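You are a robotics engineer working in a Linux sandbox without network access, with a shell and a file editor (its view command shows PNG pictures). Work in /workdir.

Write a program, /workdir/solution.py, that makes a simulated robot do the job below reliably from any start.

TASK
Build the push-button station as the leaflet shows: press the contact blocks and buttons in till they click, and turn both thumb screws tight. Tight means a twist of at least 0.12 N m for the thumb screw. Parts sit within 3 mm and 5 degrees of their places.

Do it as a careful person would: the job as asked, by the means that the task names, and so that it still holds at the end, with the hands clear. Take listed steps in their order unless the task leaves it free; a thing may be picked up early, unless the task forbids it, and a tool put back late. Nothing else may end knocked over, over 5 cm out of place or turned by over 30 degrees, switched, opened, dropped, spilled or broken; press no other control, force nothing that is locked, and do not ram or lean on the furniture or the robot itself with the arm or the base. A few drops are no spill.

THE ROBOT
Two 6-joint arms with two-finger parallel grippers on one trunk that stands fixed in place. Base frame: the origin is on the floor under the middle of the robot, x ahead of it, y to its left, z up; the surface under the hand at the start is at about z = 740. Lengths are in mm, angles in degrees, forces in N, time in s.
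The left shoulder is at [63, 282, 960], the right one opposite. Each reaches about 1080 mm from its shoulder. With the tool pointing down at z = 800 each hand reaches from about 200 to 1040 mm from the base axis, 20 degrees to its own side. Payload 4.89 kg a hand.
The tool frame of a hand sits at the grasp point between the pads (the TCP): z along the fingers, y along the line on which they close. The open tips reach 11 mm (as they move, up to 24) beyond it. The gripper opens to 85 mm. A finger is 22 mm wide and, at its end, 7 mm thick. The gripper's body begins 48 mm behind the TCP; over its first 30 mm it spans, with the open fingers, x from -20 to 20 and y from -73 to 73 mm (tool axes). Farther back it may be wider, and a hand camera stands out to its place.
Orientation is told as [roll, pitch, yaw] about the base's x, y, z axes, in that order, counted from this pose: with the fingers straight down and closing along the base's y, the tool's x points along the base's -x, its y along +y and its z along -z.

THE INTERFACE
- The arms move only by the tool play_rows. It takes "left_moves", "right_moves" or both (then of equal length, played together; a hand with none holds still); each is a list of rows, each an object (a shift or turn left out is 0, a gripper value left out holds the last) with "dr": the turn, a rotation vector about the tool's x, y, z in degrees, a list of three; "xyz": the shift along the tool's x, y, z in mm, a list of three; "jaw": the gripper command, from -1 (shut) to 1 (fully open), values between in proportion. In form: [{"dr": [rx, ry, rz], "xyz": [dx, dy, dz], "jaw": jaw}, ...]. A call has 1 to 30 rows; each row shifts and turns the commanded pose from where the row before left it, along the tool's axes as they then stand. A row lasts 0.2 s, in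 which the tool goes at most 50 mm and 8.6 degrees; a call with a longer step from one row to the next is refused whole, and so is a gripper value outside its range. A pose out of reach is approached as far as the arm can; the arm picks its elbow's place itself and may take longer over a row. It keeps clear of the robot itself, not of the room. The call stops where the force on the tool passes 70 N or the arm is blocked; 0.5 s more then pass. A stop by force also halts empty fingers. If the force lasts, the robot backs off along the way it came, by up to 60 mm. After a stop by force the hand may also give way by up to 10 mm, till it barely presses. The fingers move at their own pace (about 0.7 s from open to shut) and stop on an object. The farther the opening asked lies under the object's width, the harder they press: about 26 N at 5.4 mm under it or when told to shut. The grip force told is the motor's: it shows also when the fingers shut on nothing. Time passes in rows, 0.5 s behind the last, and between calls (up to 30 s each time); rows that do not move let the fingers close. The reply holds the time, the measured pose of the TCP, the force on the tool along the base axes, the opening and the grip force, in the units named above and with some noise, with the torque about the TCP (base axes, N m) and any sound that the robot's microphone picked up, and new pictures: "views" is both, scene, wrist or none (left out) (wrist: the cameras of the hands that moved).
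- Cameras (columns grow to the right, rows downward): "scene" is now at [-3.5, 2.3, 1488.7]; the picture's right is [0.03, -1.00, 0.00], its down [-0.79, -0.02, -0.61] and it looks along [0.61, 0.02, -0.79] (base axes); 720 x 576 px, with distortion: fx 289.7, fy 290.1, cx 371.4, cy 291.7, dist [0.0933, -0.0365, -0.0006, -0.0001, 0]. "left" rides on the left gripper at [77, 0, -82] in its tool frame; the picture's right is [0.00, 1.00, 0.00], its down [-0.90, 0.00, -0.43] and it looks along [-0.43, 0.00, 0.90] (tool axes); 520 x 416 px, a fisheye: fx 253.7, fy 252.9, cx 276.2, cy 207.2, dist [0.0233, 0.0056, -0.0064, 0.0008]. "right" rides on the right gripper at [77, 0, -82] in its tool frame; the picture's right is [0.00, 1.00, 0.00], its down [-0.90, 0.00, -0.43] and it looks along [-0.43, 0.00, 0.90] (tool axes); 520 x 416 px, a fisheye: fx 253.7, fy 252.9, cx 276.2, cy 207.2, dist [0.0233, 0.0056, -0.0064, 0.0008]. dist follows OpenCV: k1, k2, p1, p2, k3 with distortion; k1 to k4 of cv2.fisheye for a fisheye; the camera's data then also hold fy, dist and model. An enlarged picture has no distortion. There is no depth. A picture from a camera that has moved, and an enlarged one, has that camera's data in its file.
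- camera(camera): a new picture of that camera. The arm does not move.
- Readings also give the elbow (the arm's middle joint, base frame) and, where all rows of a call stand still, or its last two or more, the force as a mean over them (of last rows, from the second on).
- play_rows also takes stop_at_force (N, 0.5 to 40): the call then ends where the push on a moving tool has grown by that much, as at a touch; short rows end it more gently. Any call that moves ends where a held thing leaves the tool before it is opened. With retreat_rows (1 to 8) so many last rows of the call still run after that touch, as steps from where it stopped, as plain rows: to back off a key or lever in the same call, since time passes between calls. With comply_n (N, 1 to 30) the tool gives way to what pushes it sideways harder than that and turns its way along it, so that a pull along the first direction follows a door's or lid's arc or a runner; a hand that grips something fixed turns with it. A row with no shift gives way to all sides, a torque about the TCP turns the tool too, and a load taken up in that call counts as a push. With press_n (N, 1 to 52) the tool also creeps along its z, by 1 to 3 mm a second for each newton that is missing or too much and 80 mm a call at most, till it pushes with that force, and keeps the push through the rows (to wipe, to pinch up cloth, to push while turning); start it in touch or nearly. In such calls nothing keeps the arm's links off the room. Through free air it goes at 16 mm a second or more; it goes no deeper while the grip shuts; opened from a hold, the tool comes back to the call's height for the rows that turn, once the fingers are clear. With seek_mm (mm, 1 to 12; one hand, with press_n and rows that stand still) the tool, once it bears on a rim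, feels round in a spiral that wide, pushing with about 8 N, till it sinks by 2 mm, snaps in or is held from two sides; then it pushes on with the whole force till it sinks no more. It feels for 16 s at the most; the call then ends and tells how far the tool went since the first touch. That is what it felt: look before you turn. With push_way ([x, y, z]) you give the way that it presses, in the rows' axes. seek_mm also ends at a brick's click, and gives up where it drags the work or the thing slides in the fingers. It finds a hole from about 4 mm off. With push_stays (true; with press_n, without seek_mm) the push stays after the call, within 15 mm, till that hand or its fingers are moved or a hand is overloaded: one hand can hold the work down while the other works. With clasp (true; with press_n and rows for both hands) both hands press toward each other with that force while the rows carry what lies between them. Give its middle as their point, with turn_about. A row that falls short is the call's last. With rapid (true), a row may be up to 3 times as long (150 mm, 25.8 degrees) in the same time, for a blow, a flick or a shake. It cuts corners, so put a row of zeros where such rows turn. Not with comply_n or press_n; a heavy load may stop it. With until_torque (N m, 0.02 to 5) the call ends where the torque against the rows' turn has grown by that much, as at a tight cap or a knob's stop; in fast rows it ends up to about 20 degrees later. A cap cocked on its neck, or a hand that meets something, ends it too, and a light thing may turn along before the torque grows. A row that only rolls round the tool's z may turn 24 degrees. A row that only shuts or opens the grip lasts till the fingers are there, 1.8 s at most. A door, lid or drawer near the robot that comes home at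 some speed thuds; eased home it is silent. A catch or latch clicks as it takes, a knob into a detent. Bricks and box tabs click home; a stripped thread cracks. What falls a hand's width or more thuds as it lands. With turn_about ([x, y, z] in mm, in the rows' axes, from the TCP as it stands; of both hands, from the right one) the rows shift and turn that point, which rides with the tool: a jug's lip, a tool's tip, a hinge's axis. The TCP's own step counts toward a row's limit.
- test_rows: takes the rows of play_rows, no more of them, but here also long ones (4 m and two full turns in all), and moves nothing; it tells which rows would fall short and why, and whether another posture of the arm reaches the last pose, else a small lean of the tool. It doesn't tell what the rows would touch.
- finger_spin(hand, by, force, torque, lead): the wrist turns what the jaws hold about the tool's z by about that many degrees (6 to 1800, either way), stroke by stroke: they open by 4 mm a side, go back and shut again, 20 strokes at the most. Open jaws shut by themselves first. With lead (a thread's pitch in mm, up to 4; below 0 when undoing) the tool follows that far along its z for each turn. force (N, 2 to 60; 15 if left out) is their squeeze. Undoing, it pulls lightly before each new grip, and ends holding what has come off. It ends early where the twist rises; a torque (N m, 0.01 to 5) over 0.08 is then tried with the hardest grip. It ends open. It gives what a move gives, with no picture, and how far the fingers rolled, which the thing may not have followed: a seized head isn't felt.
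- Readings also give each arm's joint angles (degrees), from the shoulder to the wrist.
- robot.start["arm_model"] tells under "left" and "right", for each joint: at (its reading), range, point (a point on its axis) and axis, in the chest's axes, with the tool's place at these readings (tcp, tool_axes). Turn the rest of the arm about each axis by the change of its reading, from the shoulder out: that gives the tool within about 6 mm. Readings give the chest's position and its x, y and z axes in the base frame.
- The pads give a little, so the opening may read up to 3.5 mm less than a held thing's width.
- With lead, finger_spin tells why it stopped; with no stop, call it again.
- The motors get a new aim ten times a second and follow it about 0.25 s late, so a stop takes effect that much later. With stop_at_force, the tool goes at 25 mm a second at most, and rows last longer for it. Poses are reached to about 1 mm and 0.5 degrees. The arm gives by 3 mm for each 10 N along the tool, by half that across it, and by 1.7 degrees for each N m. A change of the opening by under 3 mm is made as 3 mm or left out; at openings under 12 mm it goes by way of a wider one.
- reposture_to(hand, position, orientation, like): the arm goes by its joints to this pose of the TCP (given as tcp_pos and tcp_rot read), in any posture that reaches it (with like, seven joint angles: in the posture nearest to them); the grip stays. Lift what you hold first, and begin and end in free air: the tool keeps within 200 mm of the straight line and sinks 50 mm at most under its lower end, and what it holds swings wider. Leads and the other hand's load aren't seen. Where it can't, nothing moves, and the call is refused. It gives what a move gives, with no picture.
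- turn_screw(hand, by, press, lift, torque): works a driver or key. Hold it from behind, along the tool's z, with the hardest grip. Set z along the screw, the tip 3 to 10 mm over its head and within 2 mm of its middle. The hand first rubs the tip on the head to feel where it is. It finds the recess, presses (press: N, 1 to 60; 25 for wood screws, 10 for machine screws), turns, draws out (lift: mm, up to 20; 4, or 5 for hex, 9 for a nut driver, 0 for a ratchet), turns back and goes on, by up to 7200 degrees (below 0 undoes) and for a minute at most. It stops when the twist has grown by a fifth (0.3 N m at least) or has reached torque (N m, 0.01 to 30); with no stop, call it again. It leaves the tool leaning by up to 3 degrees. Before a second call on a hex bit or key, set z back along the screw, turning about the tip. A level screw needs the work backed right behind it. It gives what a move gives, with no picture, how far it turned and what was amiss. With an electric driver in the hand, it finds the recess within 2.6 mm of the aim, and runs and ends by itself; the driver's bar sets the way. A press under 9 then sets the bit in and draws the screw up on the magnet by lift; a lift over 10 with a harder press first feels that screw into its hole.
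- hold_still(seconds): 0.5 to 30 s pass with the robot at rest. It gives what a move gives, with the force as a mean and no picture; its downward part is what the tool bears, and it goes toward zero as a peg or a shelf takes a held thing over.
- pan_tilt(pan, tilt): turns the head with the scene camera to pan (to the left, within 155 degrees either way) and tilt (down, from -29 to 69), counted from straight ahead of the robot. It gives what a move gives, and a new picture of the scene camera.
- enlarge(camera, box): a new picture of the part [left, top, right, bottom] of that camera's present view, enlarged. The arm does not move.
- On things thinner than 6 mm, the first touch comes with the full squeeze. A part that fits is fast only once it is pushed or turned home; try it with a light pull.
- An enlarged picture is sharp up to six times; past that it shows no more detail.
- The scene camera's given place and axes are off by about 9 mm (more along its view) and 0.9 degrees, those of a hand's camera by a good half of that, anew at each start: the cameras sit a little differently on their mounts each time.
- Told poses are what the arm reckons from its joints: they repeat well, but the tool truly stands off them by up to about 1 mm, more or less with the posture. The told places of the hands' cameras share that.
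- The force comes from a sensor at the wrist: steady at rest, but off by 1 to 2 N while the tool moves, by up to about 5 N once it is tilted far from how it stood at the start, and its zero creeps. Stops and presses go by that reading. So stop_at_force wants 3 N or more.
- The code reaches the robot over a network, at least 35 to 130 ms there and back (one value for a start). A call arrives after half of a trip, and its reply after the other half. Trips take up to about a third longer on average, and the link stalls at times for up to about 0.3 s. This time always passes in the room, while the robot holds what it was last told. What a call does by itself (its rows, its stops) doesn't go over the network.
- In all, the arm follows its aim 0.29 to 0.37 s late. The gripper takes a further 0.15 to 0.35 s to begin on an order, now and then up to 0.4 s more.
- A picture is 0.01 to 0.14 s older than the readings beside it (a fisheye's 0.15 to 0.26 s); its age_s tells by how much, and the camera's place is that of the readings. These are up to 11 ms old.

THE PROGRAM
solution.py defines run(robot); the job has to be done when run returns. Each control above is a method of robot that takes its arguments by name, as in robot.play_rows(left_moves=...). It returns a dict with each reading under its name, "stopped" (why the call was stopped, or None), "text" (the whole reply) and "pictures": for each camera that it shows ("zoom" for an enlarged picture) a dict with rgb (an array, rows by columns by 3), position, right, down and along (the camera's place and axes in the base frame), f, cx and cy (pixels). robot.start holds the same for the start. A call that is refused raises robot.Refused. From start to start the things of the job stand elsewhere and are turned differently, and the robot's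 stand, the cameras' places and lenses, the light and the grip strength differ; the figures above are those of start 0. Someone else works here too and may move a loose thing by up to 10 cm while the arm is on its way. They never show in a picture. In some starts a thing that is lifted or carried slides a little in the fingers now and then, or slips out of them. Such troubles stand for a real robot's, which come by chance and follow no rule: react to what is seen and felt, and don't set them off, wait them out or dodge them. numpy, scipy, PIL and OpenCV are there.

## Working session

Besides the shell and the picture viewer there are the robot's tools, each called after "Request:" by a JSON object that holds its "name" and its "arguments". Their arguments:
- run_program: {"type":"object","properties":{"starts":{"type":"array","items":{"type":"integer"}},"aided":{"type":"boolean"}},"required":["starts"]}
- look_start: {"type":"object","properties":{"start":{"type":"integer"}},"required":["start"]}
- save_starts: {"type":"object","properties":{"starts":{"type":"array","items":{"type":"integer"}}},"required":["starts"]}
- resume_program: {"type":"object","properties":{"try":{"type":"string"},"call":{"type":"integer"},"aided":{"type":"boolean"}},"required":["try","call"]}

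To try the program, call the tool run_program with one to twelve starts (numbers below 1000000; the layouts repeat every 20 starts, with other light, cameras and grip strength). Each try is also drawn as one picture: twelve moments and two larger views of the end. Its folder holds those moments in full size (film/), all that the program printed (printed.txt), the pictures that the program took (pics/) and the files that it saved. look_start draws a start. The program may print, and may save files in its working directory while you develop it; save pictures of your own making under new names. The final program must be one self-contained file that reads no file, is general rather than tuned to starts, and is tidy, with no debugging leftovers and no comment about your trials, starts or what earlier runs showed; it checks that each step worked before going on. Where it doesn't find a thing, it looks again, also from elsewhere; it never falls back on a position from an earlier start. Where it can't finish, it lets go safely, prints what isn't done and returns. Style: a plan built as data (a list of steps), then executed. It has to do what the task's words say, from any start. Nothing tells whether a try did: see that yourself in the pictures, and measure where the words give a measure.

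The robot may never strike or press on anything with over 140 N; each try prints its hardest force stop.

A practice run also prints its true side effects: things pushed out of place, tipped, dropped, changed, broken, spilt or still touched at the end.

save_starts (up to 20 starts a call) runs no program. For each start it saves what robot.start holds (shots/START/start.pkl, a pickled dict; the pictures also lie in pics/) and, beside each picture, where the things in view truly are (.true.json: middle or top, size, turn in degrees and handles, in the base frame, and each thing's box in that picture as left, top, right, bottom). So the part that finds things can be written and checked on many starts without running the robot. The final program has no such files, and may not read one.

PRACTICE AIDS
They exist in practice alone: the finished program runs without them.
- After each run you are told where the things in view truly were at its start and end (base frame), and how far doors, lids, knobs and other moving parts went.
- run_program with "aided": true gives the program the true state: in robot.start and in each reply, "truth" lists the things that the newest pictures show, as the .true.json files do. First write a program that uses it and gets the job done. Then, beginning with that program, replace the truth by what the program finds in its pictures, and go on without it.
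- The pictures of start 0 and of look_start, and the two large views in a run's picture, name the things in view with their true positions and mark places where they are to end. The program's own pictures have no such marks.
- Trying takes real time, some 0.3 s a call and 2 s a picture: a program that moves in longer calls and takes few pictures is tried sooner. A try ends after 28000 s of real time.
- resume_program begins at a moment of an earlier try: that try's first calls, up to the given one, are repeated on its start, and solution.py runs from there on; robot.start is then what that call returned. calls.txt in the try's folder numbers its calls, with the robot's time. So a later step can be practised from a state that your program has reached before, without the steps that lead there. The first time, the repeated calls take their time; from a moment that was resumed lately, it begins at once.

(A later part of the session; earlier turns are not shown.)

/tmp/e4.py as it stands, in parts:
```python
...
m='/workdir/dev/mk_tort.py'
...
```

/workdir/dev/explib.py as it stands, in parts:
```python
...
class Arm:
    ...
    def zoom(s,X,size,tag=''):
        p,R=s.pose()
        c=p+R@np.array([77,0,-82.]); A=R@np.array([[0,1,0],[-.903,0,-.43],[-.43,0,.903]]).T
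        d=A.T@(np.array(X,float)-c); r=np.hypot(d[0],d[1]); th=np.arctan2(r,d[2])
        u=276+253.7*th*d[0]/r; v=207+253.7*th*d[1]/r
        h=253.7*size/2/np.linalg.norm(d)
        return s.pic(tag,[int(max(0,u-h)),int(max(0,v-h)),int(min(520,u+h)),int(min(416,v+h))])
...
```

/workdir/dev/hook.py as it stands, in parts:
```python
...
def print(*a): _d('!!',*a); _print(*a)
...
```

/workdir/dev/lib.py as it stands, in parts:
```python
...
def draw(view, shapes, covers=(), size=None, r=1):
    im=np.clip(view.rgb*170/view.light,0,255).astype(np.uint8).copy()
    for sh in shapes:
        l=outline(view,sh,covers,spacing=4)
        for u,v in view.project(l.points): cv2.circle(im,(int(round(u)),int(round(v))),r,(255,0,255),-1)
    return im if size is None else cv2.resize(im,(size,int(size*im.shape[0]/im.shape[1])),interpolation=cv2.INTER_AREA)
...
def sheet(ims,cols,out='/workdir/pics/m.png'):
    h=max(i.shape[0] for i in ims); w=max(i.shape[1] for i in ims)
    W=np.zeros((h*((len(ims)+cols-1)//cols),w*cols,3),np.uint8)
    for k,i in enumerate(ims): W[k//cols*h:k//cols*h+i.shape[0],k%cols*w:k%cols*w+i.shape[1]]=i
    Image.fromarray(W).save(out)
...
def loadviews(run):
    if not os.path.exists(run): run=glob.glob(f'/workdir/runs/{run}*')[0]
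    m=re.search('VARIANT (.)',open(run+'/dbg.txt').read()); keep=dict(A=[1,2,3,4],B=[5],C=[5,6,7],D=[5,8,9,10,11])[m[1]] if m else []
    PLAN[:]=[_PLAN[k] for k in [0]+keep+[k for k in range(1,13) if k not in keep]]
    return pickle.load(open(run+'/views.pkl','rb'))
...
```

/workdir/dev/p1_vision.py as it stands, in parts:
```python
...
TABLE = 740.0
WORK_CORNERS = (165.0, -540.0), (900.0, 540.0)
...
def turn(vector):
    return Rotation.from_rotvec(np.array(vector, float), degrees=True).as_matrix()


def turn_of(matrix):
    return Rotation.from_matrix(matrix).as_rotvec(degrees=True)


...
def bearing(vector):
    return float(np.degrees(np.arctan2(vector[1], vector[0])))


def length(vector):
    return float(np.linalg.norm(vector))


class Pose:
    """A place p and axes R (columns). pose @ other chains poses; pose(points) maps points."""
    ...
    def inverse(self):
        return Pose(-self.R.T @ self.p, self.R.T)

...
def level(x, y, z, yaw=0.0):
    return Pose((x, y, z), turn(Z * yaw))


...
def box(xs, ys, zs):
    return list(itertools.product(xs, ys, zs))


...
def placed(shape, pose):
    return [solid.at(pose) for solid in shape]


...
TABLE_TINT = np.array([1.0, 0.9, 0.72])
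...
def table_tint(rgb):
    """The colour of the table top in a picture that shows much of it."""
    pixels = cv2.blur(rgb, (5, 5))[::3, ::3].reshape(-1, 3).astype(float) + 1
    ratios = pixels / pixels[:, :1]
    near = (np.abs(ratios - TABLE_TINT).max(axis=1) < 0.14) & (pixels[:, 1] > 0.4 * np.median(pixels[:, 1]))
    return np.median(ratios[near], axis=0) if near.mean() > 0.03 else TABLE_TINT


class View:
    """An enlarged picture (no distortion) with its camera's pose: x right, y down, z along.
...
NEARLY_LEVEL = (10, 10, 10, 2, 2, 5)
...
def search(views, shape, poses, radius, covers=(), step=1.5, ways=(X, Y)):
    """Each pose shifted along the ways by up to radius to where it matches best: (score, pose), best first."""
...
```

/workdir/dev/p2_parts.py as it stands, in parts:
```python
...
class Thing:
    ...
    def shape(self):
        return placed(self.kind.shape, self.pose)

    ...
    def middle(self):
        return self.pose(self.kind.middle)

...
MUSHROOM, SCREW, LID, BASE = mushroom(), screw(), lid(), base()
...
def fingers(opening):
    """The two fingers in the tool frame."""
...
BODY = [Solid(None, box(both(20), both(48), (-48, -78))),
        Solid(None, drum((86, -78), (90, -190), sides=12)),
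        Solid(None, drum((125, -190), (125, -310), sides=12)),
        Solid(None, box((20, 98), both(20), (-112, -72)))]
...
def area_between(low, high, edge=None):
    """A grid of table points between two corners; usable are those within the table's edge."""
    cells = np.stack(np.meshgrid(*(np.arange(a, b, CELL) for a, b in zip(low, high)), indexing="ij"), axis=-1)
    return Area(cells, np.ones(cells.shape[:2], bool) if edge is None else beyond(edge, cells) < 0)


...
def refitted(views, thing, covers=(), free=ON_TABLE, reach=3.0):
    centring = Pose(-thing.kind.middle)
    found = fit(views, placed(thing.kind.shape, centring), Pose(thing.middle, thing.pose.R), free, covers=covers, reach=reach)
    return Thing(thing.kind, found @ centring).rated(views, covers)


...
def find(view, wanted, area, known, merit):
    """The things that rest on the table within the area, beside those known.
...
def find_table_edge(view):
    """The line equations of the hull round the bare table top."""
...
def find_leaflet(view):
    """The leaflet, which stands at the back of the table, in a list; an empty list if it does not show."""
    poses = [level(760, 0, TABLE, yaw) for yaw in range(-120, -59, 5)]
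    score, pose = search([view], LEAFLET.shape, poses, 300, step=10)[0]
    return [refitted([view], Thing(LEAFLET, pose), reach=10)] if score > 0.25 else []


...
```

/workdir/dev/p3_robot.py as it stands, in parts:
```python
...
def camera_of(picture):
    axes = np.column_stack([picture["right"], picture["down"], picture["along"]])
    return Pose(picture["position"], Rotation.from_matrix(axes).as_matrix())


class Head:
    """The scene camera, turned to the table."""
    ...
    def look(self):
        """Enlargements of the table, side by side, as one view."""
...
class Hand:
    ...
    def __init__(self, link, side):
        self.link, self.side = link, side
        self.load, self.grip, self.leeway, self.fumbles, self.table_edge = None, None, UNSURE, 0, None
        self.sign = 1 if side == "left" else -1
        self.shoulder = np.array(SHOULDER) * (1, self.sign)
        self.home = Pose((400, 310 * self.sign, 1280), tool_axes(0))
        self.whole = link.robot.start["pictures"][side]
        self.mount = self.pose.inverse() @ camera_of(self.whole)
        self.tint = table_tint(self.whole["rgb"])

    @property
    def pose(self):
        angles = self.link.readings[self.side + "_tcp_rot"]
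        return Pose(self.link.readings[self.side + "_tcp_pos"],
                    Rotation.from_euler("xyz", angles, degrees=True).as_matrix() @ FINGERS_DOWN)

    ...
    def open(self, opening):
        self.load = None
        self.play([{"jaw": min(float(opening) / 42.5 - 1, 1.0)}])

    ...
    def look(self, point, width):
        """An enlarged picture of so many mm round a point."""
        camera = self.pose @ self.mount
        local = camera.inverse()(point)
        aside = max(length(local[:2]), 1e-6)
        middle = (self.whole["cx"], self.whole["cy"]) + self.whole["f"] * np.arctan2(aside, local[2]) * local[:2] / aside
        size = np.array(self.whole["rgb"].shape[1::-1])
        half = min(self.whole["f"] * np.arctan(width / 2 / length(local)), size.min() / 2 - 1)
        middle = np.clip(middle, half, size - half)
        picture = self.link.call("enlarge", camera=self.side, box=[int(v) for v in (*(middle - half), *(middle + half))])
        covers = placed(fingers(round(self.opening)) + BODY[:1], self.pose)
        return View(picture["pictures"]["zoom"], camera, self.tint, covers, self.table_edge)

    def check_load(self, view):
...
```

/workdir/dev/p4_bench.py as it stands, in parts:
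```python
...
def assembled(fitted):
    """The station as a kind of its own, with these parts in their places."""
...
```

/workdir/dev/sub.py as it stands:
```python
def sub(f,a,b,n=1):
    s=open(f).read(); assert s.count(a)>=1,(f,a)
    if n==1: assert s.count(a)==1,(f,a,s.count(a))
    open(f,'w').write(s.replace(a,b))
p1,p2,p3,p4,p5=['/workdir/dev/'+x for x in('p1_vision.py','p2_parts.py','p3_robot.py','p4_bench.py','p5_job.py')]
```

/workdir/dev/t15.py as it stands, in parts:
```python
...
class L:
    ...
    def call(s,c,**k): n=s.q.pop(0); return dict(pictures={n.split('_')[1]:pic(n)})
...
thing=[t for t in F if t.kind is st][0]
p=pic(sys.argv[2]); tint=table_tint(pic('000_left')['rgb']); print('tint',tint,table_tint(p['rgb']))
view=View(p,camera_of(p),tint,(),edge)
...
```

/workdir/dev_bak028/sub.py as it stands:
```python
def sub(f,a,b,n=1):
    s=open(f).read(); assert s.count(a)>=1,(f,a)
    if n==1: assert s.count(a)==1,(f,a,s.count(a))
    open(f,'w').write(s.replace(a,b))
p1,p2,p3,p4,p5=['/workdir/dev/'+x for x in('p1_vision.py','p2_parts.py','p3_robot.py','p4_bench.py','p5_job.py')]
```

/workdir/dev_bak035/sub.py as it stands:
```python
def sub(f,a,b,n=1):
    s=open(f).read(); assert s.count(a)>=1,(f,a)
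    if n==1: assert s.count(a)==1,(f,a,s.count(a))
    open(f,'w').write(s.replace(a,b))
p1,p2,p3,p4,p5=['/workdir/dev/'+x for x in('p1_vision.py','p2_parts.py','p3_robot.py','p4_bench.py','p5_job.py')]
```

```bash
cd /workdir; ls shots/100 shots/100/pics; du -sh shots/100; df -h . | tail -1
```

```text
shots/100:
pics
start.pkl

shots/100/pics:
000_left.json
000_left.png
000_left.true.json
000_right.json
000_right.png
000_right.true.json
000_scene.json
000_scene.png
000_scene.true.json
3.6M	shots/100
/dev/vda        252G   17G   65G  21% /
```

```bash
cd /workdir; cat > dev/t16.py <<'E'
exec(open('/workdir/dev/lib.py').read())
src={}
for d in glob.glob('/workdir/shots/*')+sorted(glob.glob('/workdir/runs/*')):
    if os.path.exists(d+'/pics/000_left.png'): src.setdefault(int(re.search(r'(\d+)$',d)[1]),d)
def pic(d,n):
    p=json.load(open(f'{d}/pics/{n}.json')); p['rgb']=np.array(Image.open(f'{d}/pics/{n}.png').convert('RGB')); return p
def geo(p,fish):
    pts=np.array(box(range(450,701,10),range(-350,351,10),[TABLE])); l=camera_of(p).inverse()(pts)
    a=np.linalg.norm(l[:,:2],axis=1,keepdims=True)
    uv=(p['cx'],p['cy'])+p['f']*(np.arctan2(a,l[:,2:])*l[:,:2]/a if fish else l[:,:2]/l[:,2:])
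    ok=((uv>2)&(uv<np.array(p['rgb'].shape[1::-1])-3)).all(1); uv=uv[ok].astype(int)
    px=cv2.blur(p['rgb'],(5,5))[uv[:,1],uv[:,0]]+1.; px=px[px[:,1]>0.5*np.percentile(px[:,1],80)]
    r=px/px[:,:1]; m=np.median(r,0)
    g=p['rgb'][...,1].astype(np.float32); hp=g-cv2.GaussianBlur(g,(0,0),1.5)
    noise=np.median(np.abs(hp[uv[:,1],uv[:,0]]))/np.median(px[:,1])
    s=cv2.GaussianBlur(g,(0,0),0.7); s2=cv2.GaussianBlur(g,(0,0),2.5)
    gr=lambda s: np.hypot(*np.gradient(s)); k=gr(s2)>np.percentile(gr(s2),97); sharp=np.percentile(gr(s)[k],95)/np.percentile(gr(s2)[k],95)
    return m,np.median(px,0).max(),ok.mean(),(np.abs(r-m).max(1)<0.04).mean(),noise,sharp,(px.max(1)>250).mean()
R=[]
for s,d in sorted(src.items()):
    for c in ('scene','left','right'):
        p=pic(d,'000_'+c); m,b,ok,ag,no,sh,sat=geo(p,c!='scene'); m2=geo(p,False)[0]
        R.append((s,c,m[1],m[2],b,ok,ag,no,sh,sat,np.abs(m2-m).max(),np.abs(OLD(p['rgb'])-m).max() if 'OLD' in globals() else np.abs(table_tint(p['rgb'])-m).max()))
pickle.dump(R,open('/tmp/casts.pkl','wb'))
A=np.array([r[2:] for r in R]); print(len(src),'starts')
for k,n in enumerate('g b bright inview agree noise sharp sat pinhole_diff old_err'.split()):
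    o=np.argsort(A[:,k]); f=lambda i:f"{R[i][0]}{R[i][1][0]}:{A[i,k]:.3g}"
    print(n,np.percentile(A[:,k],[5,50,95]).round(3),'low',*map(f,o[:5]),'high',*map(f,o[::-1][:6]))
E
time python3 dev/t16.py
```

```text
100 starts
g [0.885 0.924 0.97 ] low 40s:0.849 41s:0.849 79r:0.853 104s:0.864 62r:0.874 high 36l:1.02 69l:1.02 81l:1 69s:1 114l:1 63l:0.996
b [0.692 0.748 0.826] low 40s:0.656 65s:0.659 79r:0.66 41s:0.662 22r:0.664 high 114l:0.957 36l:0.885 81l:0.874 69l:0.864 18l:0.857 72r:0.853
bright [150.9  191.   239.05] low 115s:124 3r:131 20515s:133 20515l:139 3s:140 high 63l:256 114l:255 70l:255 46r:255 105l:250 11l:249
inview [0.658 1.    1.   ] low 35r:0.415 46r:0.523 65r:0.524 5r:0.548 45r:0.553 high 0s:1 0l:1 1s:1 908077s:1 1l:1 377016l:1
agree [0.743 0.814 0.917] low 46r:0.298 63l:0.459 114l:0.469 70l:0.617 105l:0.645 high 104r:0.949 44r:0.944 84r:0.939 64r:0.935 82r:0.928 13r:0.927
noise [0.004 0.007 0.011] low 63l:0.00253 46l:0.00305 15l:0.00307 40r:0.00309 78l:0.00311 high 52s:0.0137 114s:0.0131 8s:0.0128 28s:0.0128 14s:0.0128 30r:0.0126
sharp [2.026 2.429 2.768] low 36l:1.86 54r:1.87 22l:1.9 110r:1.91 70l:1.93 high 62r:2.87 4r:2.85 78s:2.85 86s:2.84 13r:2.84 77l:2.82
sat [0.    0.    0.089] low 78r:0 82r:0 82l:0 82s:0 81r:0 high 114l:0.797 63l:0.78 46r:0.751 70l:0.671 105l:0.491 11l:0.457
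pinhole_diff [0.    0.001 0.007] low 0s:0 1s:0 2s:0 908077s:0 17s:0 high 17l:0.0169 908077l:0.0159 77l:0.0147 31l:0.0139 111l:0.0103 12l:0.00922
old_err [0.001 0.007 0.083] low 6l:0.000143 101r:0.000267 6s:0.000361 53l:0.000366 113s:0.000388 high 81l:0.154 65s:0.141 41s:0.138 114l:0.137 22s:0.136 40s:0.124
real	0m26.824s
user	0m20.862s
sys	0m5.746s
```

Request:
{"name": "save_starts", "arguments": {"starts": [120,121,122,123,124,125,126,127,128,129,130,131,132,133,134,135,136,137,138,139]}}

```text
shots/120: start.pkl, pics/000_scene.true.json, pics/000_right.true.json, pics/000_left.true.json
shots/121: start.pkl, pics/000_scene.true.json, pics/000_right.true.json, pics/000_left.true.json
shots/122: start.pkl, pics/000_scene.true.json, pics/000_right.true.json, pics/000_left.true.json
shots/123: start.pkl, pics/000_scene.true.json, pics/000_right.true.json, pics/000_left.true.json
shots/124: start.pkl, pics/000_scene.true.json, pics/000_right.true.json, pics/000_left.true.json
shots/125: start.pkl, pics/000_scene.true.json, pics/000_right.true.json, pics/000_left.true.json
shots/126: start.pkl, pics/000_scene.true.json, pics/000_right.true.json, pics/000_left.true.json
shots/127: start.pkl, pics/000_scene.true.json, pics/000_right.true.json, pics/000_left.true.json
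shots/128: start.pkl, pics/000_scene.true.json, pics/000_right.true.json, pics/000_left.true.json
shots/129: start.pkl, pics/000_scene.true.json, pics/000_right.true.json, pics/000_left.true.json
shots/130: start.pkl, pics/000_scene.true.json, pics/000_right.true.json, pics/000_left.true.json
shots/131: start.pkl, pics/000_scene.true.json, pics/000_right.true.json, pics/000_left.true.json
shots/132: start.pkl, pics/000_scene.true.json, pics/000_right.true.json, pics/000_left.true.json
shots/133: start.pkl, pics/000_scene.true.json, pics/000_right.true.json, pics/000_left.true.json
shots/134: start.pkl, pics/000_scene.true.json, pics/000_right.true.json, pics/000_left.true.json
shots/135: start.pkl, pics/000_scene.true.json, pics/000_right.true.json, pics/000_left.true.json
shots/136: start.pkl, pics/000_scene.true.json, pics/000_right.true.json, pics/000_left.true.json
shots/137: start.pkl, pics/000_scene.true.json, pics/000_right.true.json, pics/000_left.true.json
shots/138: start.pkl, pics/000_scene.true.json, pics/000_right.true.json, pics/000_left.true.json
shots/139: start.pkl, pics/000_scene.true.json, pics/000_right.true.json, pics/000_left.true.json
```

```bash
cd /workdir; cat > dev/t17.py <<'E'
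exec(open('/workdir/dev/lib.py').read())
import sys
def pic(f):
    p=json.load(open(f[:-4]+'.json')); p['rgb']=np.array(Image.open(f).convert('RGB')); return p
def mode(rgb):
    px=cv2.blur(rgb,(5,5))[::4,::4].reshape(-1,3)+1.; r=px/px[:,:1]
    k=(np.abs(r-(1,.93,.76)).max(1)<0.2)&(px[:,1]>0.5*np.percentile(px[:,1],80))
    if k.mean()<0.15: return None
    m=np.median(r[k],0); return m[1],m[2],np.median(px[k].max(1)),(px[k].max(1)>252).mean()
for run in sys.argv[1:]:
    V=loadviews(run); by={}
    for r in V:
        if not len(r['covers']): side='scene'
        else: side=min(r['hands'],key=lambda s:length(r['hands'][s][0][0]-r['cam'][0]))
        m=mode(cv2.imdecode(r['jpg'],1)[...,::-1])
        if m: by.setdefault(side,[]).append((*m,*r['tint'][1:],r['n']))
    for s,a in by.items():
        a=np.array(a); print(run,s,len(a),'used',a[0,4:6].round(3),'first',a[0,:4].round(3),'g',np.percentile(a[:,0],[0,50,100]).round(3),'b',np.percentile(a[:,1],[0,10,50,90,100]).round(3),'bright',np.percentile(a[:,2],[0,50,100]).round(),'sat>.2:',(a[:,3]>.2).sum())
E
python3 dev/t17.py 035_start63 035_start69 035_start70 035_start62 035_start65
python3 - <<'E'
import cv2,numpy as np
fs=['shots/114/pics/000_left.png','runs/035_start63/pics/000_left.png','runs/037_start81/pics/000_left.png','shots/105/pics/000_left.png','runs/035_start69/pics/000_left.png','runs/035_start70/pics/000_left.png']
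t=[cv2.resize(cv2.imread('/workdir/'+f),(400,320)) for f in fs]
cv2.imwrite('/workdir/pics/m.png',np.vstack([np.hstack(t[:3]),np.hstack(t[3:])]))
E
```

```text
035_start63 scene 16 used [0.914 0.736] first [  0.916   0.738 199.      0.   ] g [0.909 0.909 0.916] b [0.731 0.731 0.732 0.732 0.738] bright [185. 185. 199.] sat>.2: 0
035_start63 left 34 used [0.98  0.798] first [9.16e-01 7.36e-01 2.16e+02 6.00e-03] g [0.909 0.918 0.925] b [0.716 0.725 0.737 0.747 0.752] bright [160. 214. 237.] sat>.2: 0
035_start63 right 28 used [0.923 0.743] first [9.19e-01 7.37e-01 2.16e+02 1.30e-02] g [0.915 0.92  0.924] b [0.732 0.735 0.741 0.748 0.752] bright [172. 194. 216.] sat>.2: 0
035_start69 scene 15 used [1.    0.837] first [  1.      0.838 184.      0.   ] g [1. 1. 1.] b [0.838 0.838 0.838 0.838 0.838] bright [184. 185. 188.] sat>.2: 0
035_start69 left 31 used [1.013 0.85 ] first [  1.019   0.858 145.      0.   ] g [1.014 1.019 1.027] b [0.837 0.854 0.86  0.867 0.874] bright [116. 145. 170.] sat>.2: 0
035_start69 right 26 used [0.926 0.762] first [  0.925   0.757 170.      0.   ] g [0.92  0.925 0.927] b [0.737 0.742 0.749 0.756 0.758] bright [141. 168. 197.] sat>.2: 0
035_start70 scene 14 used [0.926 0.719] first [9.26e-01 7.20e-01 2.23e+02 4.00e-03] g [0.926 0.926 0.927] b [0.72 0.72 0.72 0.72 0.72] bright [223. 224. 225.] sat>.2: 0
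035_start70 left 32 used [0.926 0.725] first [  0.902   0.688 213.      0.   ] g [0.896 0.905 0.918] b [0.678 0.684 0.694 0.706 0.708] bright [169. 210. 247.] sat>.2: 3
035_start70 right 16 used [0.905 0.689] first [  0.894   0.68  192.      0.   ] g [0.89  0.893 0.897] b [0.667 0.669 0.677 0.681 0.683] bright [177. 194. 222.] sat>.2: 0
035_start62 scene 14 used [0.9   0.722] first [  0.901   0.723 160.      0.   ] g [0.901 0.901 0.901] b [0.723 0.723 0.723 0.724 0.724] bright [160. 161. 162.] sat>.2: 0
035_start62 left 25 used [0.916 0.75 ] first [  0.91    0.731 147.      0.   ] g [0.901 0.91  0.924] b [0.709 0.713 0.731 0.739 0.75 ] bright [107. 146. 174.] sat>.2: 0
035_start62 right 23 used [0.876 0.69 ] first [  0.873   0.686 170.      0.   ] g [0.867 0.872 0.877] b [0.663 0.673 0.68  0.685 0.689] bright [137. 157. 179.] sat>.2: 0
035_start65 scene 14 used [0.886 0.667] first [  0.887   0.669 160.      0.   ] g [0.887 0.887 0.888] b [0.669 0.672 0.672 0.673 0.673] bright [160. 166. 168.] sat>.2: 0
035_start65 left 32 used [0.938 0.75 ] first [  0.933   0.74  147.      0.   ] g [0.923 0.933 0.945] b [0.717 0.722 0.739 0.751 0.761] bright [121. 143. 177.] sat>.2: 0
035_start65 right 16 used [0.893 0.707] first [  0.893   0.71  154.      0.   ] g [0.883 0.89  0.895] b [0.689 0.691 0.703 0.712 0.713] bright [123. 151. 168.] sat>.2: 0
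```

View /workdir/pics/m.png

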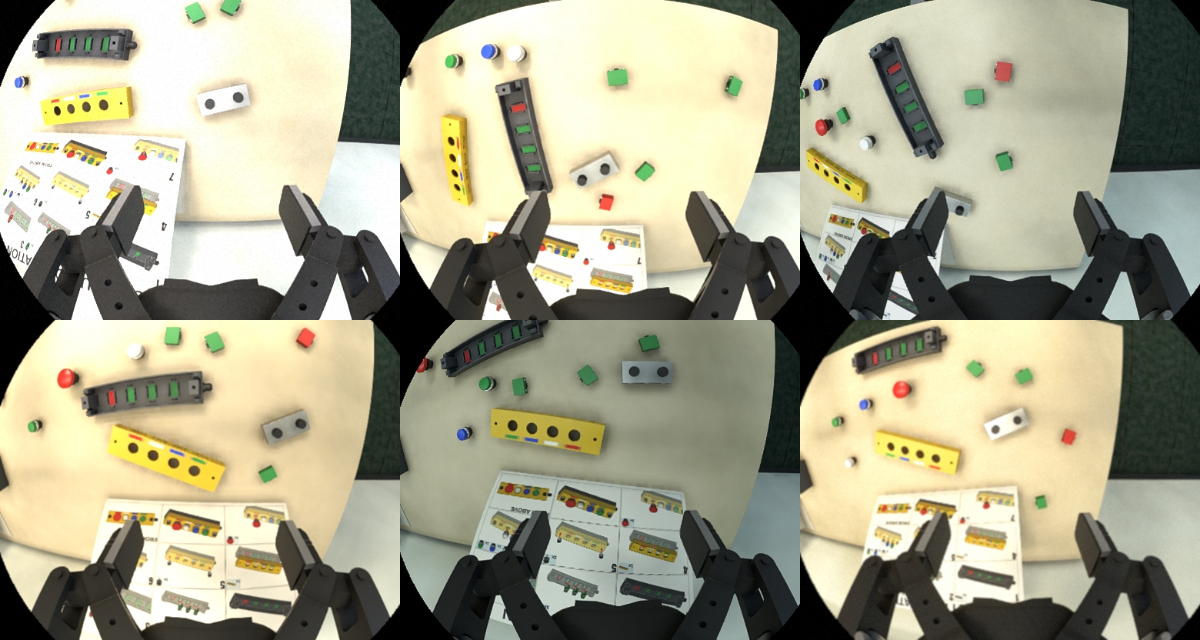

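```bash
cd /workdir; python3 - <<'E'
exec(open('/workdir/dev/sub.py').read())
sub(p1,'''    """The colour of the table top in a picture that shows much of it."""
    pixels = cv2.blur(rgb, (5, 5))[::3, ::3].reshape(-1, 3).astype(float) + 1
    ratios = pixels / pixels[:, :1]
    near = (np.abs(ratios - TABLE_TINT).max(axis=1) < 0.14) & (pixels[:, 1] > 0.4 * np.median(pixels[:, 1]))
    return np.median(ratios[near], axis=0) if near.mean() > 0.03 else TABLE_TINT
''','''    """The colour of the table top in a picture that shows much of it, read where it is neither dark nor overexposed."""
    pixels = cv2.blur(rgb, (5, 5))[::3, ::3].reshape(-1, 3) + 1.0
    pixels = pixels[(pixels[:, 1] > 0.4 * np.percentile(pixels[:, 1], 80)) & (pixels.max(axis=1) < 250)]
    ratios, tint = pixels / pixels[:, :1], TABLE_TINT
    for window in (0.28, 0.14, 0.07):
        near = ratios[np.abs(ratios - tint).max(axis=1) < window]
        tint = np.median(near, axis=0) if len(near) else tint
    return tint
''')
sub(p3,'''        self.tint = table_tint(self.whole["rgb"])
''','''        self.tints = []
''')
sub(p3,'''        picture = self.link.call("enlarge", camera=self.side, box=[int(v) for v in (*(middle - half), *(middle + half))])
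        covers = placed(fingers(round(self.opening)) + BODY[:1], self.pose)
        return View(picture["pictures"]["zoom"], camera, self.tint, covers, self.table_edge)
''','''        part = [int(v) for v in (*(middle - half), *(middle + half))]
        picture = self.link.call("enlarge", camera=self.side, box=part)["pictures"]["zoom"]
        self.tints.append(table_tint(picture["rgb"]))
        covers = placed(fingers(round(self.opening)) + BODY[:1], self.pose)
        return View(picture, camera, np.median(self.tints, axis=0), covers, self.table_edge)
''')
E
cat > dev/t18.py <<'E'
exec(open('/workdir/dev/lib.py').read())
import sys
for run in sorted(sum([glob.glob(f'/workdir/runs/{a}*') for a in sys.argv[1:]],[])):
    V=loadviews(run); by={}
    for r in V:
        side='scene' if not len(r['covers']) else min(r['hands'],key=lambda s:length(r['hands'][s][0][0]-r['cam'][0]))
        by.setdefault(side,[]).append((table_tint(cv2.imdecode(r['jpg'],1)[...,::-1]),r['tint']))
    out=run[-7:]
    for s,a in sorted(by.items()):
        t=np.array([x[0] for x in a]); m=np.median(t,0); run_=np.array([np.median(t[:k+1],0) for k in range(len(t))])
        out+=f" | {s[0]} {m[1]:.2f} {m[2]:.2f} single {np.abs(t-m).max():.3f} running {np.abs(run_-m).max():.3f} old {np.abs(a[0][1]-m).max():.3f}"
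    print(out)
E
time python3 dev/t18.py 035 034 027
```

```text
start21 | l 0.91 0.73 single 0.026 running 0.006 old 0.021 | r 0.93 0.76 single 0.063 running 0.002 old 0.019 | s 0.93 0.76 single 0.000 running 0.000 old 0.000
start22 | l 0.88 0.66 single 0.011 running 0.003 old 0.017 | r 0.88 0.65 single 0.020 running 0.005 old 0.018 | s 0.90 0.67 single 0.001 running 0.000 old 0.002
start23 | l 0.93 0.75 single 0.023 running 0.005 old 0.013 | r 0.95 0.78 single 0.199 running 0.006 old 0.006 | s 0.93 0.76 single 0.004 running 0.004 old 0.004
start26 | l 0.95 0.81 single 0.156 running 0.002 old 0.006 | r 0.96 0.84 single 0.008 running 0.002 old 0.000 | s 0.95 0.82 single 0.001 running 0.001 old 0.001
start28 | l 0.92 0.75 single 0.010 running 0.005 old 0.012 | r 0.92 0.75 single 0.013 running 0.003 old 0.006 | s 0.96 0.79 single 0.001 running 0.000 old 0.000
start29 | l 0.89 0.71 single 0.081 running 0.006 old 0.022 | r 0.90 0.71 single 0.015 running 0.004 old 0.002 | s 0.89 0.71 single 0.001 running 0.000 old 0.002
start30 | l 0.92 0.74 single 0.011 running 0.004 old 0.018 | r 0.95 0.76 single 0.014 running 0.011 old 0.005 | s 0.92 0.72 single 0.000 running 0.000 old 0.001
start31 | l 0.90 0.72 single 0.016 running 0.003 old 0.022 | r 0.89 0.68 single 0.014 running 0.003 old 0.004 | s 0.90 0.72 single 0.003 running 0.003 old 0.004
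start33 | l 0.88 0.72 single 0.012 running 0.011 old 0.013 | r 0.93 0.76 single 0.019 running 0.010 old 0.004 | s 0.90 0.71 single 0.000 running 0.000 old 0.002
start35 | l 0.92 0.77 single 0.023 running 0.006 old 0.003 | r 0.92 0.74 single 0.013 running 0.005 old 0.003 | s 0.95 0.81 single 0.002 running 0.002 old 0.002
start36 | l 1.01 0.88 single 0.021 running 0.003 old 0.061 | r 0.94 0.78 single 0.024 running 0.003 old 0.001 | s 0.94 0.80 single 0.001 running 0.000 old 0.000
start37 | l 0.90 0.70 single 0.015 running 0.004 old 0.018 | r 0.96 0.79 single 0.010 running 0.006 old 0.006 | s 0.95 0.78 single 0.001 running 0.000 old 0.000
start10 | l 0.90 0.73 single 0.170 running 0.011 old 0.008 | r 0.91 0.76 single 0.177 running 0.003 old 0.001 | s 0.92 0.76 single 0.001 running 0.001 old 0.000
start11 | l 0.94 0.77 single 0.013 running 0.003 old 0.015 | r 0.93 0.76 single 0.012 running 0.005 old 0.010 | s 0.94 0.76 single 0.001 running 0.001 old 0.002
start13 | l 0.89 0.73 single 0.152 running 0.004 old 0.017 | r 0.92 0.77 single 0.018 running 0.008 old 0.017 | s 0.95 0.79 single 0.001 running 0.001 old 0.001
start15 | l 0.94 0.76 single 0.079 running 0.010 old 0.003 | r 0.92 0.73 single 0.023 running 0.003 old 0.007 | s 0.93 0.74 single 0.002 running 0.002 old 0.001Traceback (most recent call last):
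  File "/workdir/dev/t18.py", line 4, in <module>
    V=loadviews(run); by={}
  File "<string>", line 29, in loadviews
KeyError: 'E'

real	0m44.979s
user	0m44.081s
sys	0m0.776s
```

```bash
cd /workdir; sed -i "s/D=\[5,8,9,10,11\])\[m\[1\]\]/D=[5,8,9,10,11]).get(m[1],[])/" dev/lib.py; cat > dev/t19.py <<'E'
exec(open('/workdir/dev/lib.py').read())
import sys
ims=[]; n=0; wide=[]
for run in sorted(sum([glob.glob(f'/workdir/runs/{a}*') for a in sys.argv[1:]],[])):
    V=loadviews(run); by={}
    for r in V:
        if not len(r['covers']): continue
        side=min(r['hands'],key=lambda s:length(r['hands'][s][0][0]-r['cam'][0])); rgb=cv2.imdecode(r['jpg'],1)[...,::-1]
        by.setdefault(side,[]).append((table_tint(rgb),r))
    for s,a in by.items():
        m=np.median([x[0] for x in a],0); wide+=[np.abs(t-m).max() for t,r in a[:3]]
        for t,r in a:
            n+=1
            if np.abs(t-m).max()>0.05:
                im=cv2.resize(cv2.imdecode(r['jpg'],1)[...,::-1],(200,200)); cv2.putText(im,f"{run[-2:]} v{r['n']} {(t-m)[2]:.2f}",(3,18),0,0.55,(255,0,255),2); ims.append(im)
print(n,len(ims),'first three: worst',np.sort(wide)[-5:]); sheet(ims[:28],7)
E
time python3 dev/t19.py 035 027 034
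```

```text
2655 26 first three: worst [0.01403509 0.0144955  0.01538462 0.01710306 0.01797141]
real	0m58.347s
user	0m57.335s
sys	0m0.797s
```

View /workdir/pics/m.png

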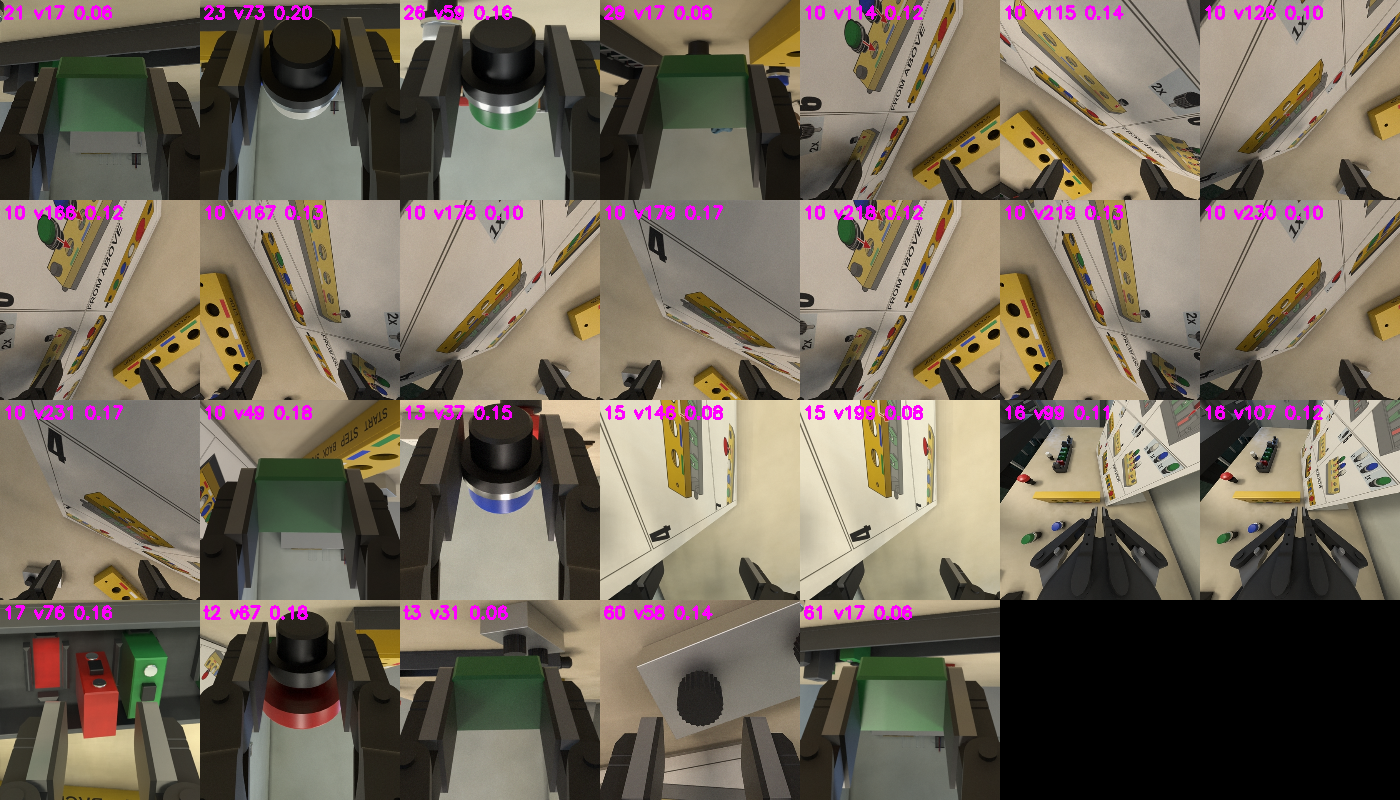

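```bash
cd /workdir; sed -i "s/tint=table_tint(pic('000_left')\['rgb'\])/tint=table_tint(p['rgb'])/" dev/t15.py; python3 dev/t15.py runs/037_start81 010_zoom | tail -2; ls runs/037_start88/pics | grep png | head -20 | tr '\n' ' '; cat > dev/t20.py <<'E'
import sys; exec(open('/workdir/dev/lib.py').read())
D=sys.argv[1]+'/pics/'; names=sorted(os.path.basename(f)[:-4] for f in glob.glob(D+'*zoom.png'))
def pic(n):
    p=json.load(open(D+n+'.json')); p['rgb']=np.array(Image.open(D+n+'.png').convert('RGB')); return p
class L:
    q=['001_scene']+names[:2]
    def call(s,c,**k): n=s.q.pop(0); return dict(pictures={n.split('_')[1]:pic(n)})
h=Head(L()); v=h.look(); edge=find_table_edge(v); area=area_between(*WORK_CORNERS,edge)
st=assembled([]); F=find(v,{LID:1,st:1},area,find_leaflet(v),lambda t:t.score); thing=[t for t in F if t.kind is st][0]
poses = [level(*thing.middle[:2], TABLE, bearing(thing.pose.R[:, 0]) + yaw) for yaw in (-3, 0, 3, 177, 180, 183)]
ims=[]; sights=[]; corners=st.shape[0].points
for n in names[2:5]:
    p=pic(n); view=View(p,camera_of(p),table_tint(p['rgb']),(),edge)
    matches=[Thing(st,q) for _,q in search([view], st.shape, poses, 40, step=2.5)[:4]]
    for reach in (6,2): matches=[refitted([view],m,free=NEARLY_LEVEL,reach=reach) for m in matches]
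    print(n,[(round(m.score,2),m.pose.p.round(1).tolist(),turn_of(m.pose.R).round(1).tolist()) for m in matches[:3]])
    best=max(matches,key=lambda m:m.score); ims.append(draw(view,[best.shape],size=460))
    sights.append((view.camera, (view.camera.inverse() @ best.pose)(corners)))
start = level(*best.pose.p[:2], TABLE, best.pose.yaw)
def misses(x):
    error, true = Pose(x[:3], turn(x[3:6])), (start @ level(x[6], x[7], 0, x[8]))(corners)
    return np.append([(camera @ error)(seen) - true for camera, seen in sights], x[:6] / (12, 12, 12, 1, 1, 1))
x = least_squares(misses, np.zeros(9)).x; print(x.round(2),np.sqrt(np.mean(misses(x)**2)))
sheet(ims,3)
E
python3 dev/t20.py runs/037_start88; python3 dev/t16.py | cut -c1-200
```

```text
[(0.95, [472.2, 131.9, 733.8], -160.3), (0.77, [472.2, 131.9, 733.8], 19.7), (0.95, [472.2, 131.9, 733.8], -160.3), (0.77, [472.2, 131.9, 733.8], 19.7)]
[(0.95, [472.3, 131.9, 733.7], -160.3), (0.77, [472.2, 131.9, 733.7], 19.7), (0.95, [472.3, 131.9, 733.7], -160.3), (0.77, [472.2, 131.9, 733.7], 19.7)]
000_left.png 000_right.png 000_scene.png 001_scene.png 005_zoom.png 006_zoom.png 010_zoom.png 014_zoom.png 019_zoom.png 022_zoom.png 023_zoom.png 027_zoom.png 031_zoom.png 037_zoom.png 042_zoom.png 046_zoom.png 052_zoom.png 055_zoom.png 056_zoom.png 057_zoom.png 010_zoom [(0.4, [452.5, 64.8, 742.8], [0.2, 0.2, 84.9]), (0.38, [452.6, 64.6, 742.4], [-0.5, -0.0, -95.2]), (0.3, [451.5, 68.1, 741.1], [0.0, 0.3, 83.0])]
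014_zoom [(0.45, [451.8, 68.4, 747.0], [0.4, -0.6, 84.8]), (0.4, [451.8, 68.6, 746.6], [0.4, 0.2, -95.2]), (0.93, [450.9, 64.4, 756.4], [-0.4, -0.7, 84.8])]
019_zoom [(0.92, [448.2, 74.1, 756.6], [0.1, 0.1, 84.8]), (0.75, [448.2, 74.1, 756.6], [-0.1, 0.1, -95.2]), (0.92, [448.2, 74.1, 756.6], [0.1, 0.1, 84.8])]
[  -7.08 -179.28  373.89  -63.49 -142.86  -69.31   -6.36   13.68   15.4 ] 50.616857634322095
120 starts
g [0.885 0.924 0.977] low 127l:0.848 40s:0.849 41s:0.849 79r:0.853 104s:0.864 high 121r:1.04 36l:1.02 69l:1.02 134l:1 114l:1 69s:1
b [0.688 0.747 0.829] low 127l:0.651 40s:0.656 65s:0.659 79r:0.66 41s:0.662 high 138l:0.969 114l:0.957 121r:0.933 36l:0.885 81l:0.874 69l:0.864
bright [150.9  191.   240.05] low 115s:124 3r:131 20515s:133 128s:137 20515l:139 high 63l:256 114l:255 70l:255 46r:255 124r:255 138l:255
inview [0.636 1.    1.   ] low 35r:0.415 46r:0.523 65r:0.524 5r:0.548 45r:0.553 high 0s:1 0l:1 1s:1 908077s:1 14l:1 14s:1
agree [0.736 0.813 0.917] low 46r:0.298 63l:0.459 114l:0.469 124r:0.566 70l:0.617 high 104r:0.949 44r:0.944 84r:0.939 64r:0.935 82r:0.928 13r:0.927
noise [0.004 0.007 0.011] low 63l:0.00253 46l:0.00305 15l:0.00307 40r:0.00309 78l:0.00311 high 52s:0.0137 114s:0.0131 8s:0.0128 28s:0.0128 14s:0.0128 30r:0.0126
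sharp [2.029 2.433 2.764] low 36l:1.86 54r:1.87 22l:1.9 110r:1.91 70l:1.93 high 135s:2.9 62r:2.87 4r:2.85 78s:2.85 86s:2.84 13r:2.84
sat [0.    0.    0.189] low 90s:0 101s:0 100r:0 100l:0 100s:0 high 138l:0.921 114l:0.797 63l:0.78 124r:0.777 46r:0.751 70l:0.671
pinhole_diff [0.    0.001 0.007] low 0s:0 908077s:0 1s:0 12s:0 14s:0 high 138l:0.0234 17l:0.0169 908077l:0.0159 77l:0.0147 31l:0.0139 137l:0.0111
old_err [0.001 0.01  0.171] low 6l:4.14e-05 131r:0.000102 26l:0.000209 113r:0.000266 102r:0.000328 high 82s:0.19 10s:0.179 36s:0.178 90s:0.176 103s:0.176 129s:0.176
```

View /workdir/pics/m.png

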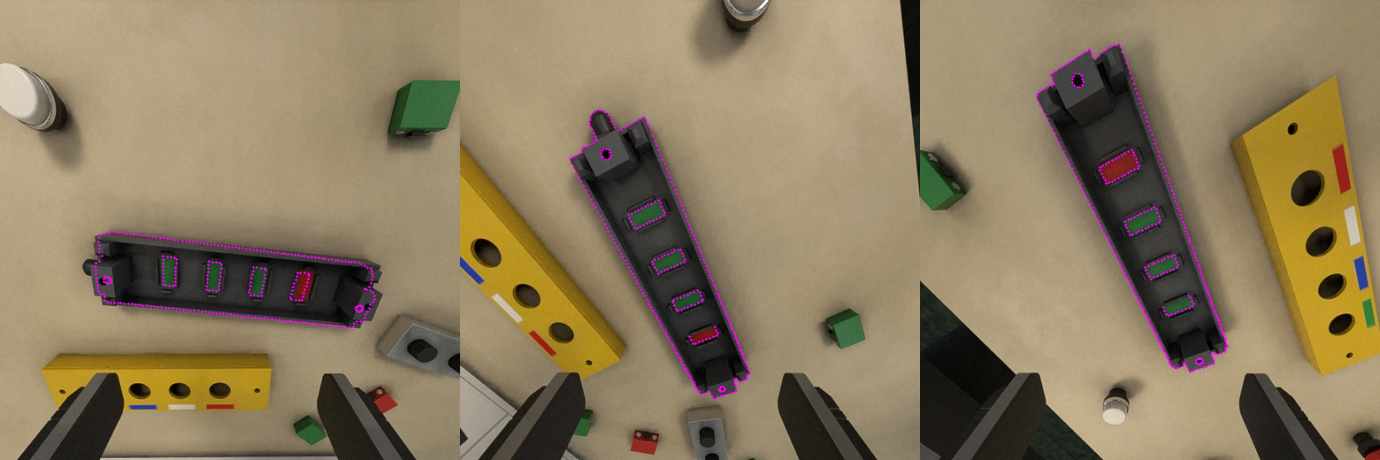

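```bash
cd /workdir; cat > dev/t21.py <<'E'
exec(open('/workdir/dev/lib.py').read())
seen={}
for f in sorted(glob.glob('/workdir/runs/0[23]*/dbg.txt')):
    s=int(re.search(r'start(\d+)',f)[1]); t=open(f).read()
    c=re.findall(r'calibrate (\w+) <(\w+) t\d+ (\[.*?\]).*?-> <\w+ t\d+ (\[.*?\]).*?> (\[.*?\])/',t); h=re.search(r'correct .*?(\[.*?\])/(\[.*?\])',t)
    if len(c)>=2 and h: seen[s]=([length(np.subtract(eval(x[2]),eval(x[3]))) for x in c[:2]],[np.subtract(eval(x[4]),(77,0,-82)) for x in c[:2]],eval(h[1]),eval(h[2]))
E_=np.array([v[0] for v in seen.values()]).ravel(); M=np.vstack([v[1] for v in seen.values()]); al=M@(-.43,0,.9)
print(len(seen),'scene estimate off',np.sort(E_)[-6:].round(),'rms',np.sqrt((E_**2).mean()).round(1)); print('hand along',np.sort(al)[[0,1,2,-3,-2,-1]].round(1),al.std().round(1),'all',M.std(0).round(1))
print('head',np.array([v[2] for v in seen.values()]).std(0).round(1),np.array([v[3] for v in seen.values()]).std(0).round(2))
out=[]
for d in sorted(glob.glob('/workdir/runs/03[567]*')):
    fs=sorted(glob.glob(d+'/pics/*zoom.png'))[:2]; rgb=np.hstack([cv2.resize(np.array(Image.open(f).convert('RGB')),(500,400)) for f in fs])
    t=table_tint(rgb); px=cv2.blur(rgb,(5,5))[::3,::3].reshape(-1,3)+1.; px=px[(px[:,1]>.4*np.percentile(px[:,1],80))&(px.max(1)<250)]; r=px/px[:,:1]
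    out.append((round(float((np.abs(r-t).max(1)<.04).mean()),2),d[-6:],t[1:].round(2).tolist()))
print(sorted(out)[:8])
E
python3 dev/t21.py
```

```text
Traceback (most recent call last):
  File "/workdir/dev/t21.py", line 7, in <module>
    E_=np.array([v[0] for v in seen.values()]).ravel(); M=np.vstack([v[1] for v in seen.values()]); al=M@(-.43,0,.9)
                                                          ~~~~~~~~~^^^^^^^^^^^^^^^^^^^^^^^^^^^^^^^
ValueError: need at least one array to concatenate
```

```bash
cd /workdir; grep -h -E "calibrate|correct" runs/035_start60/dbg.txt | cut -c1-250; sed -i 's/calibrate (\\w+) </calibrate +(\\w+) </' dev/t21.py; python3 dev/t21.py
```

```text
46 v3 calibrate  left <station t0 [578.2, 31.2, 751.0] y98.9 s0.93> -> <station t0 [567.4, 52.1, 751.0] y98.3 s0.00> [74.9, -1.2, -78.0]/[-19.7, -19.4, 88.6] (7.6s)
72 v6 calibrate  right <lid t0 [737.1, -44.4, 753.0] y63.0 s0.71> -> <lid t0 [722.7, -22.7, 753.0] y61.8 s0.00> [81.1, -1.8, -76.7]/[-20.2, -20.3, 88.4] (4.8s)
78 v7 correct  -> None [-5.5, 2.9, -3.8]/[-0.4, -1.0, 0.6] (1.2s)
44 scene estimate off [29. 30. 31. 32. 35. 36.] rms 16.8
hand along [-12.8 -11.2 -10.3  12.9  14.   20.4] 6.4 all [3.8 2.9 5.9]
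head [7.8 8.3 6.9] [0.61 0.48 0.56]
[(0.54, 'tart86', [0.91, 0.75]), (0.62, 'tart60', [0.88, 0.72]), (0.63, 'tart78', [0.95, 0.8]), (0.64, 'tart66', [0.95, 0.79]), (0.64, 'tart70', [0.92, 0.72]), (0.64, 'tart82', [0.96, 0.8]), (0.64, 'tart89', [0.93, 0.75]), (0.65, '908077', [0.9, 0.72])]
```

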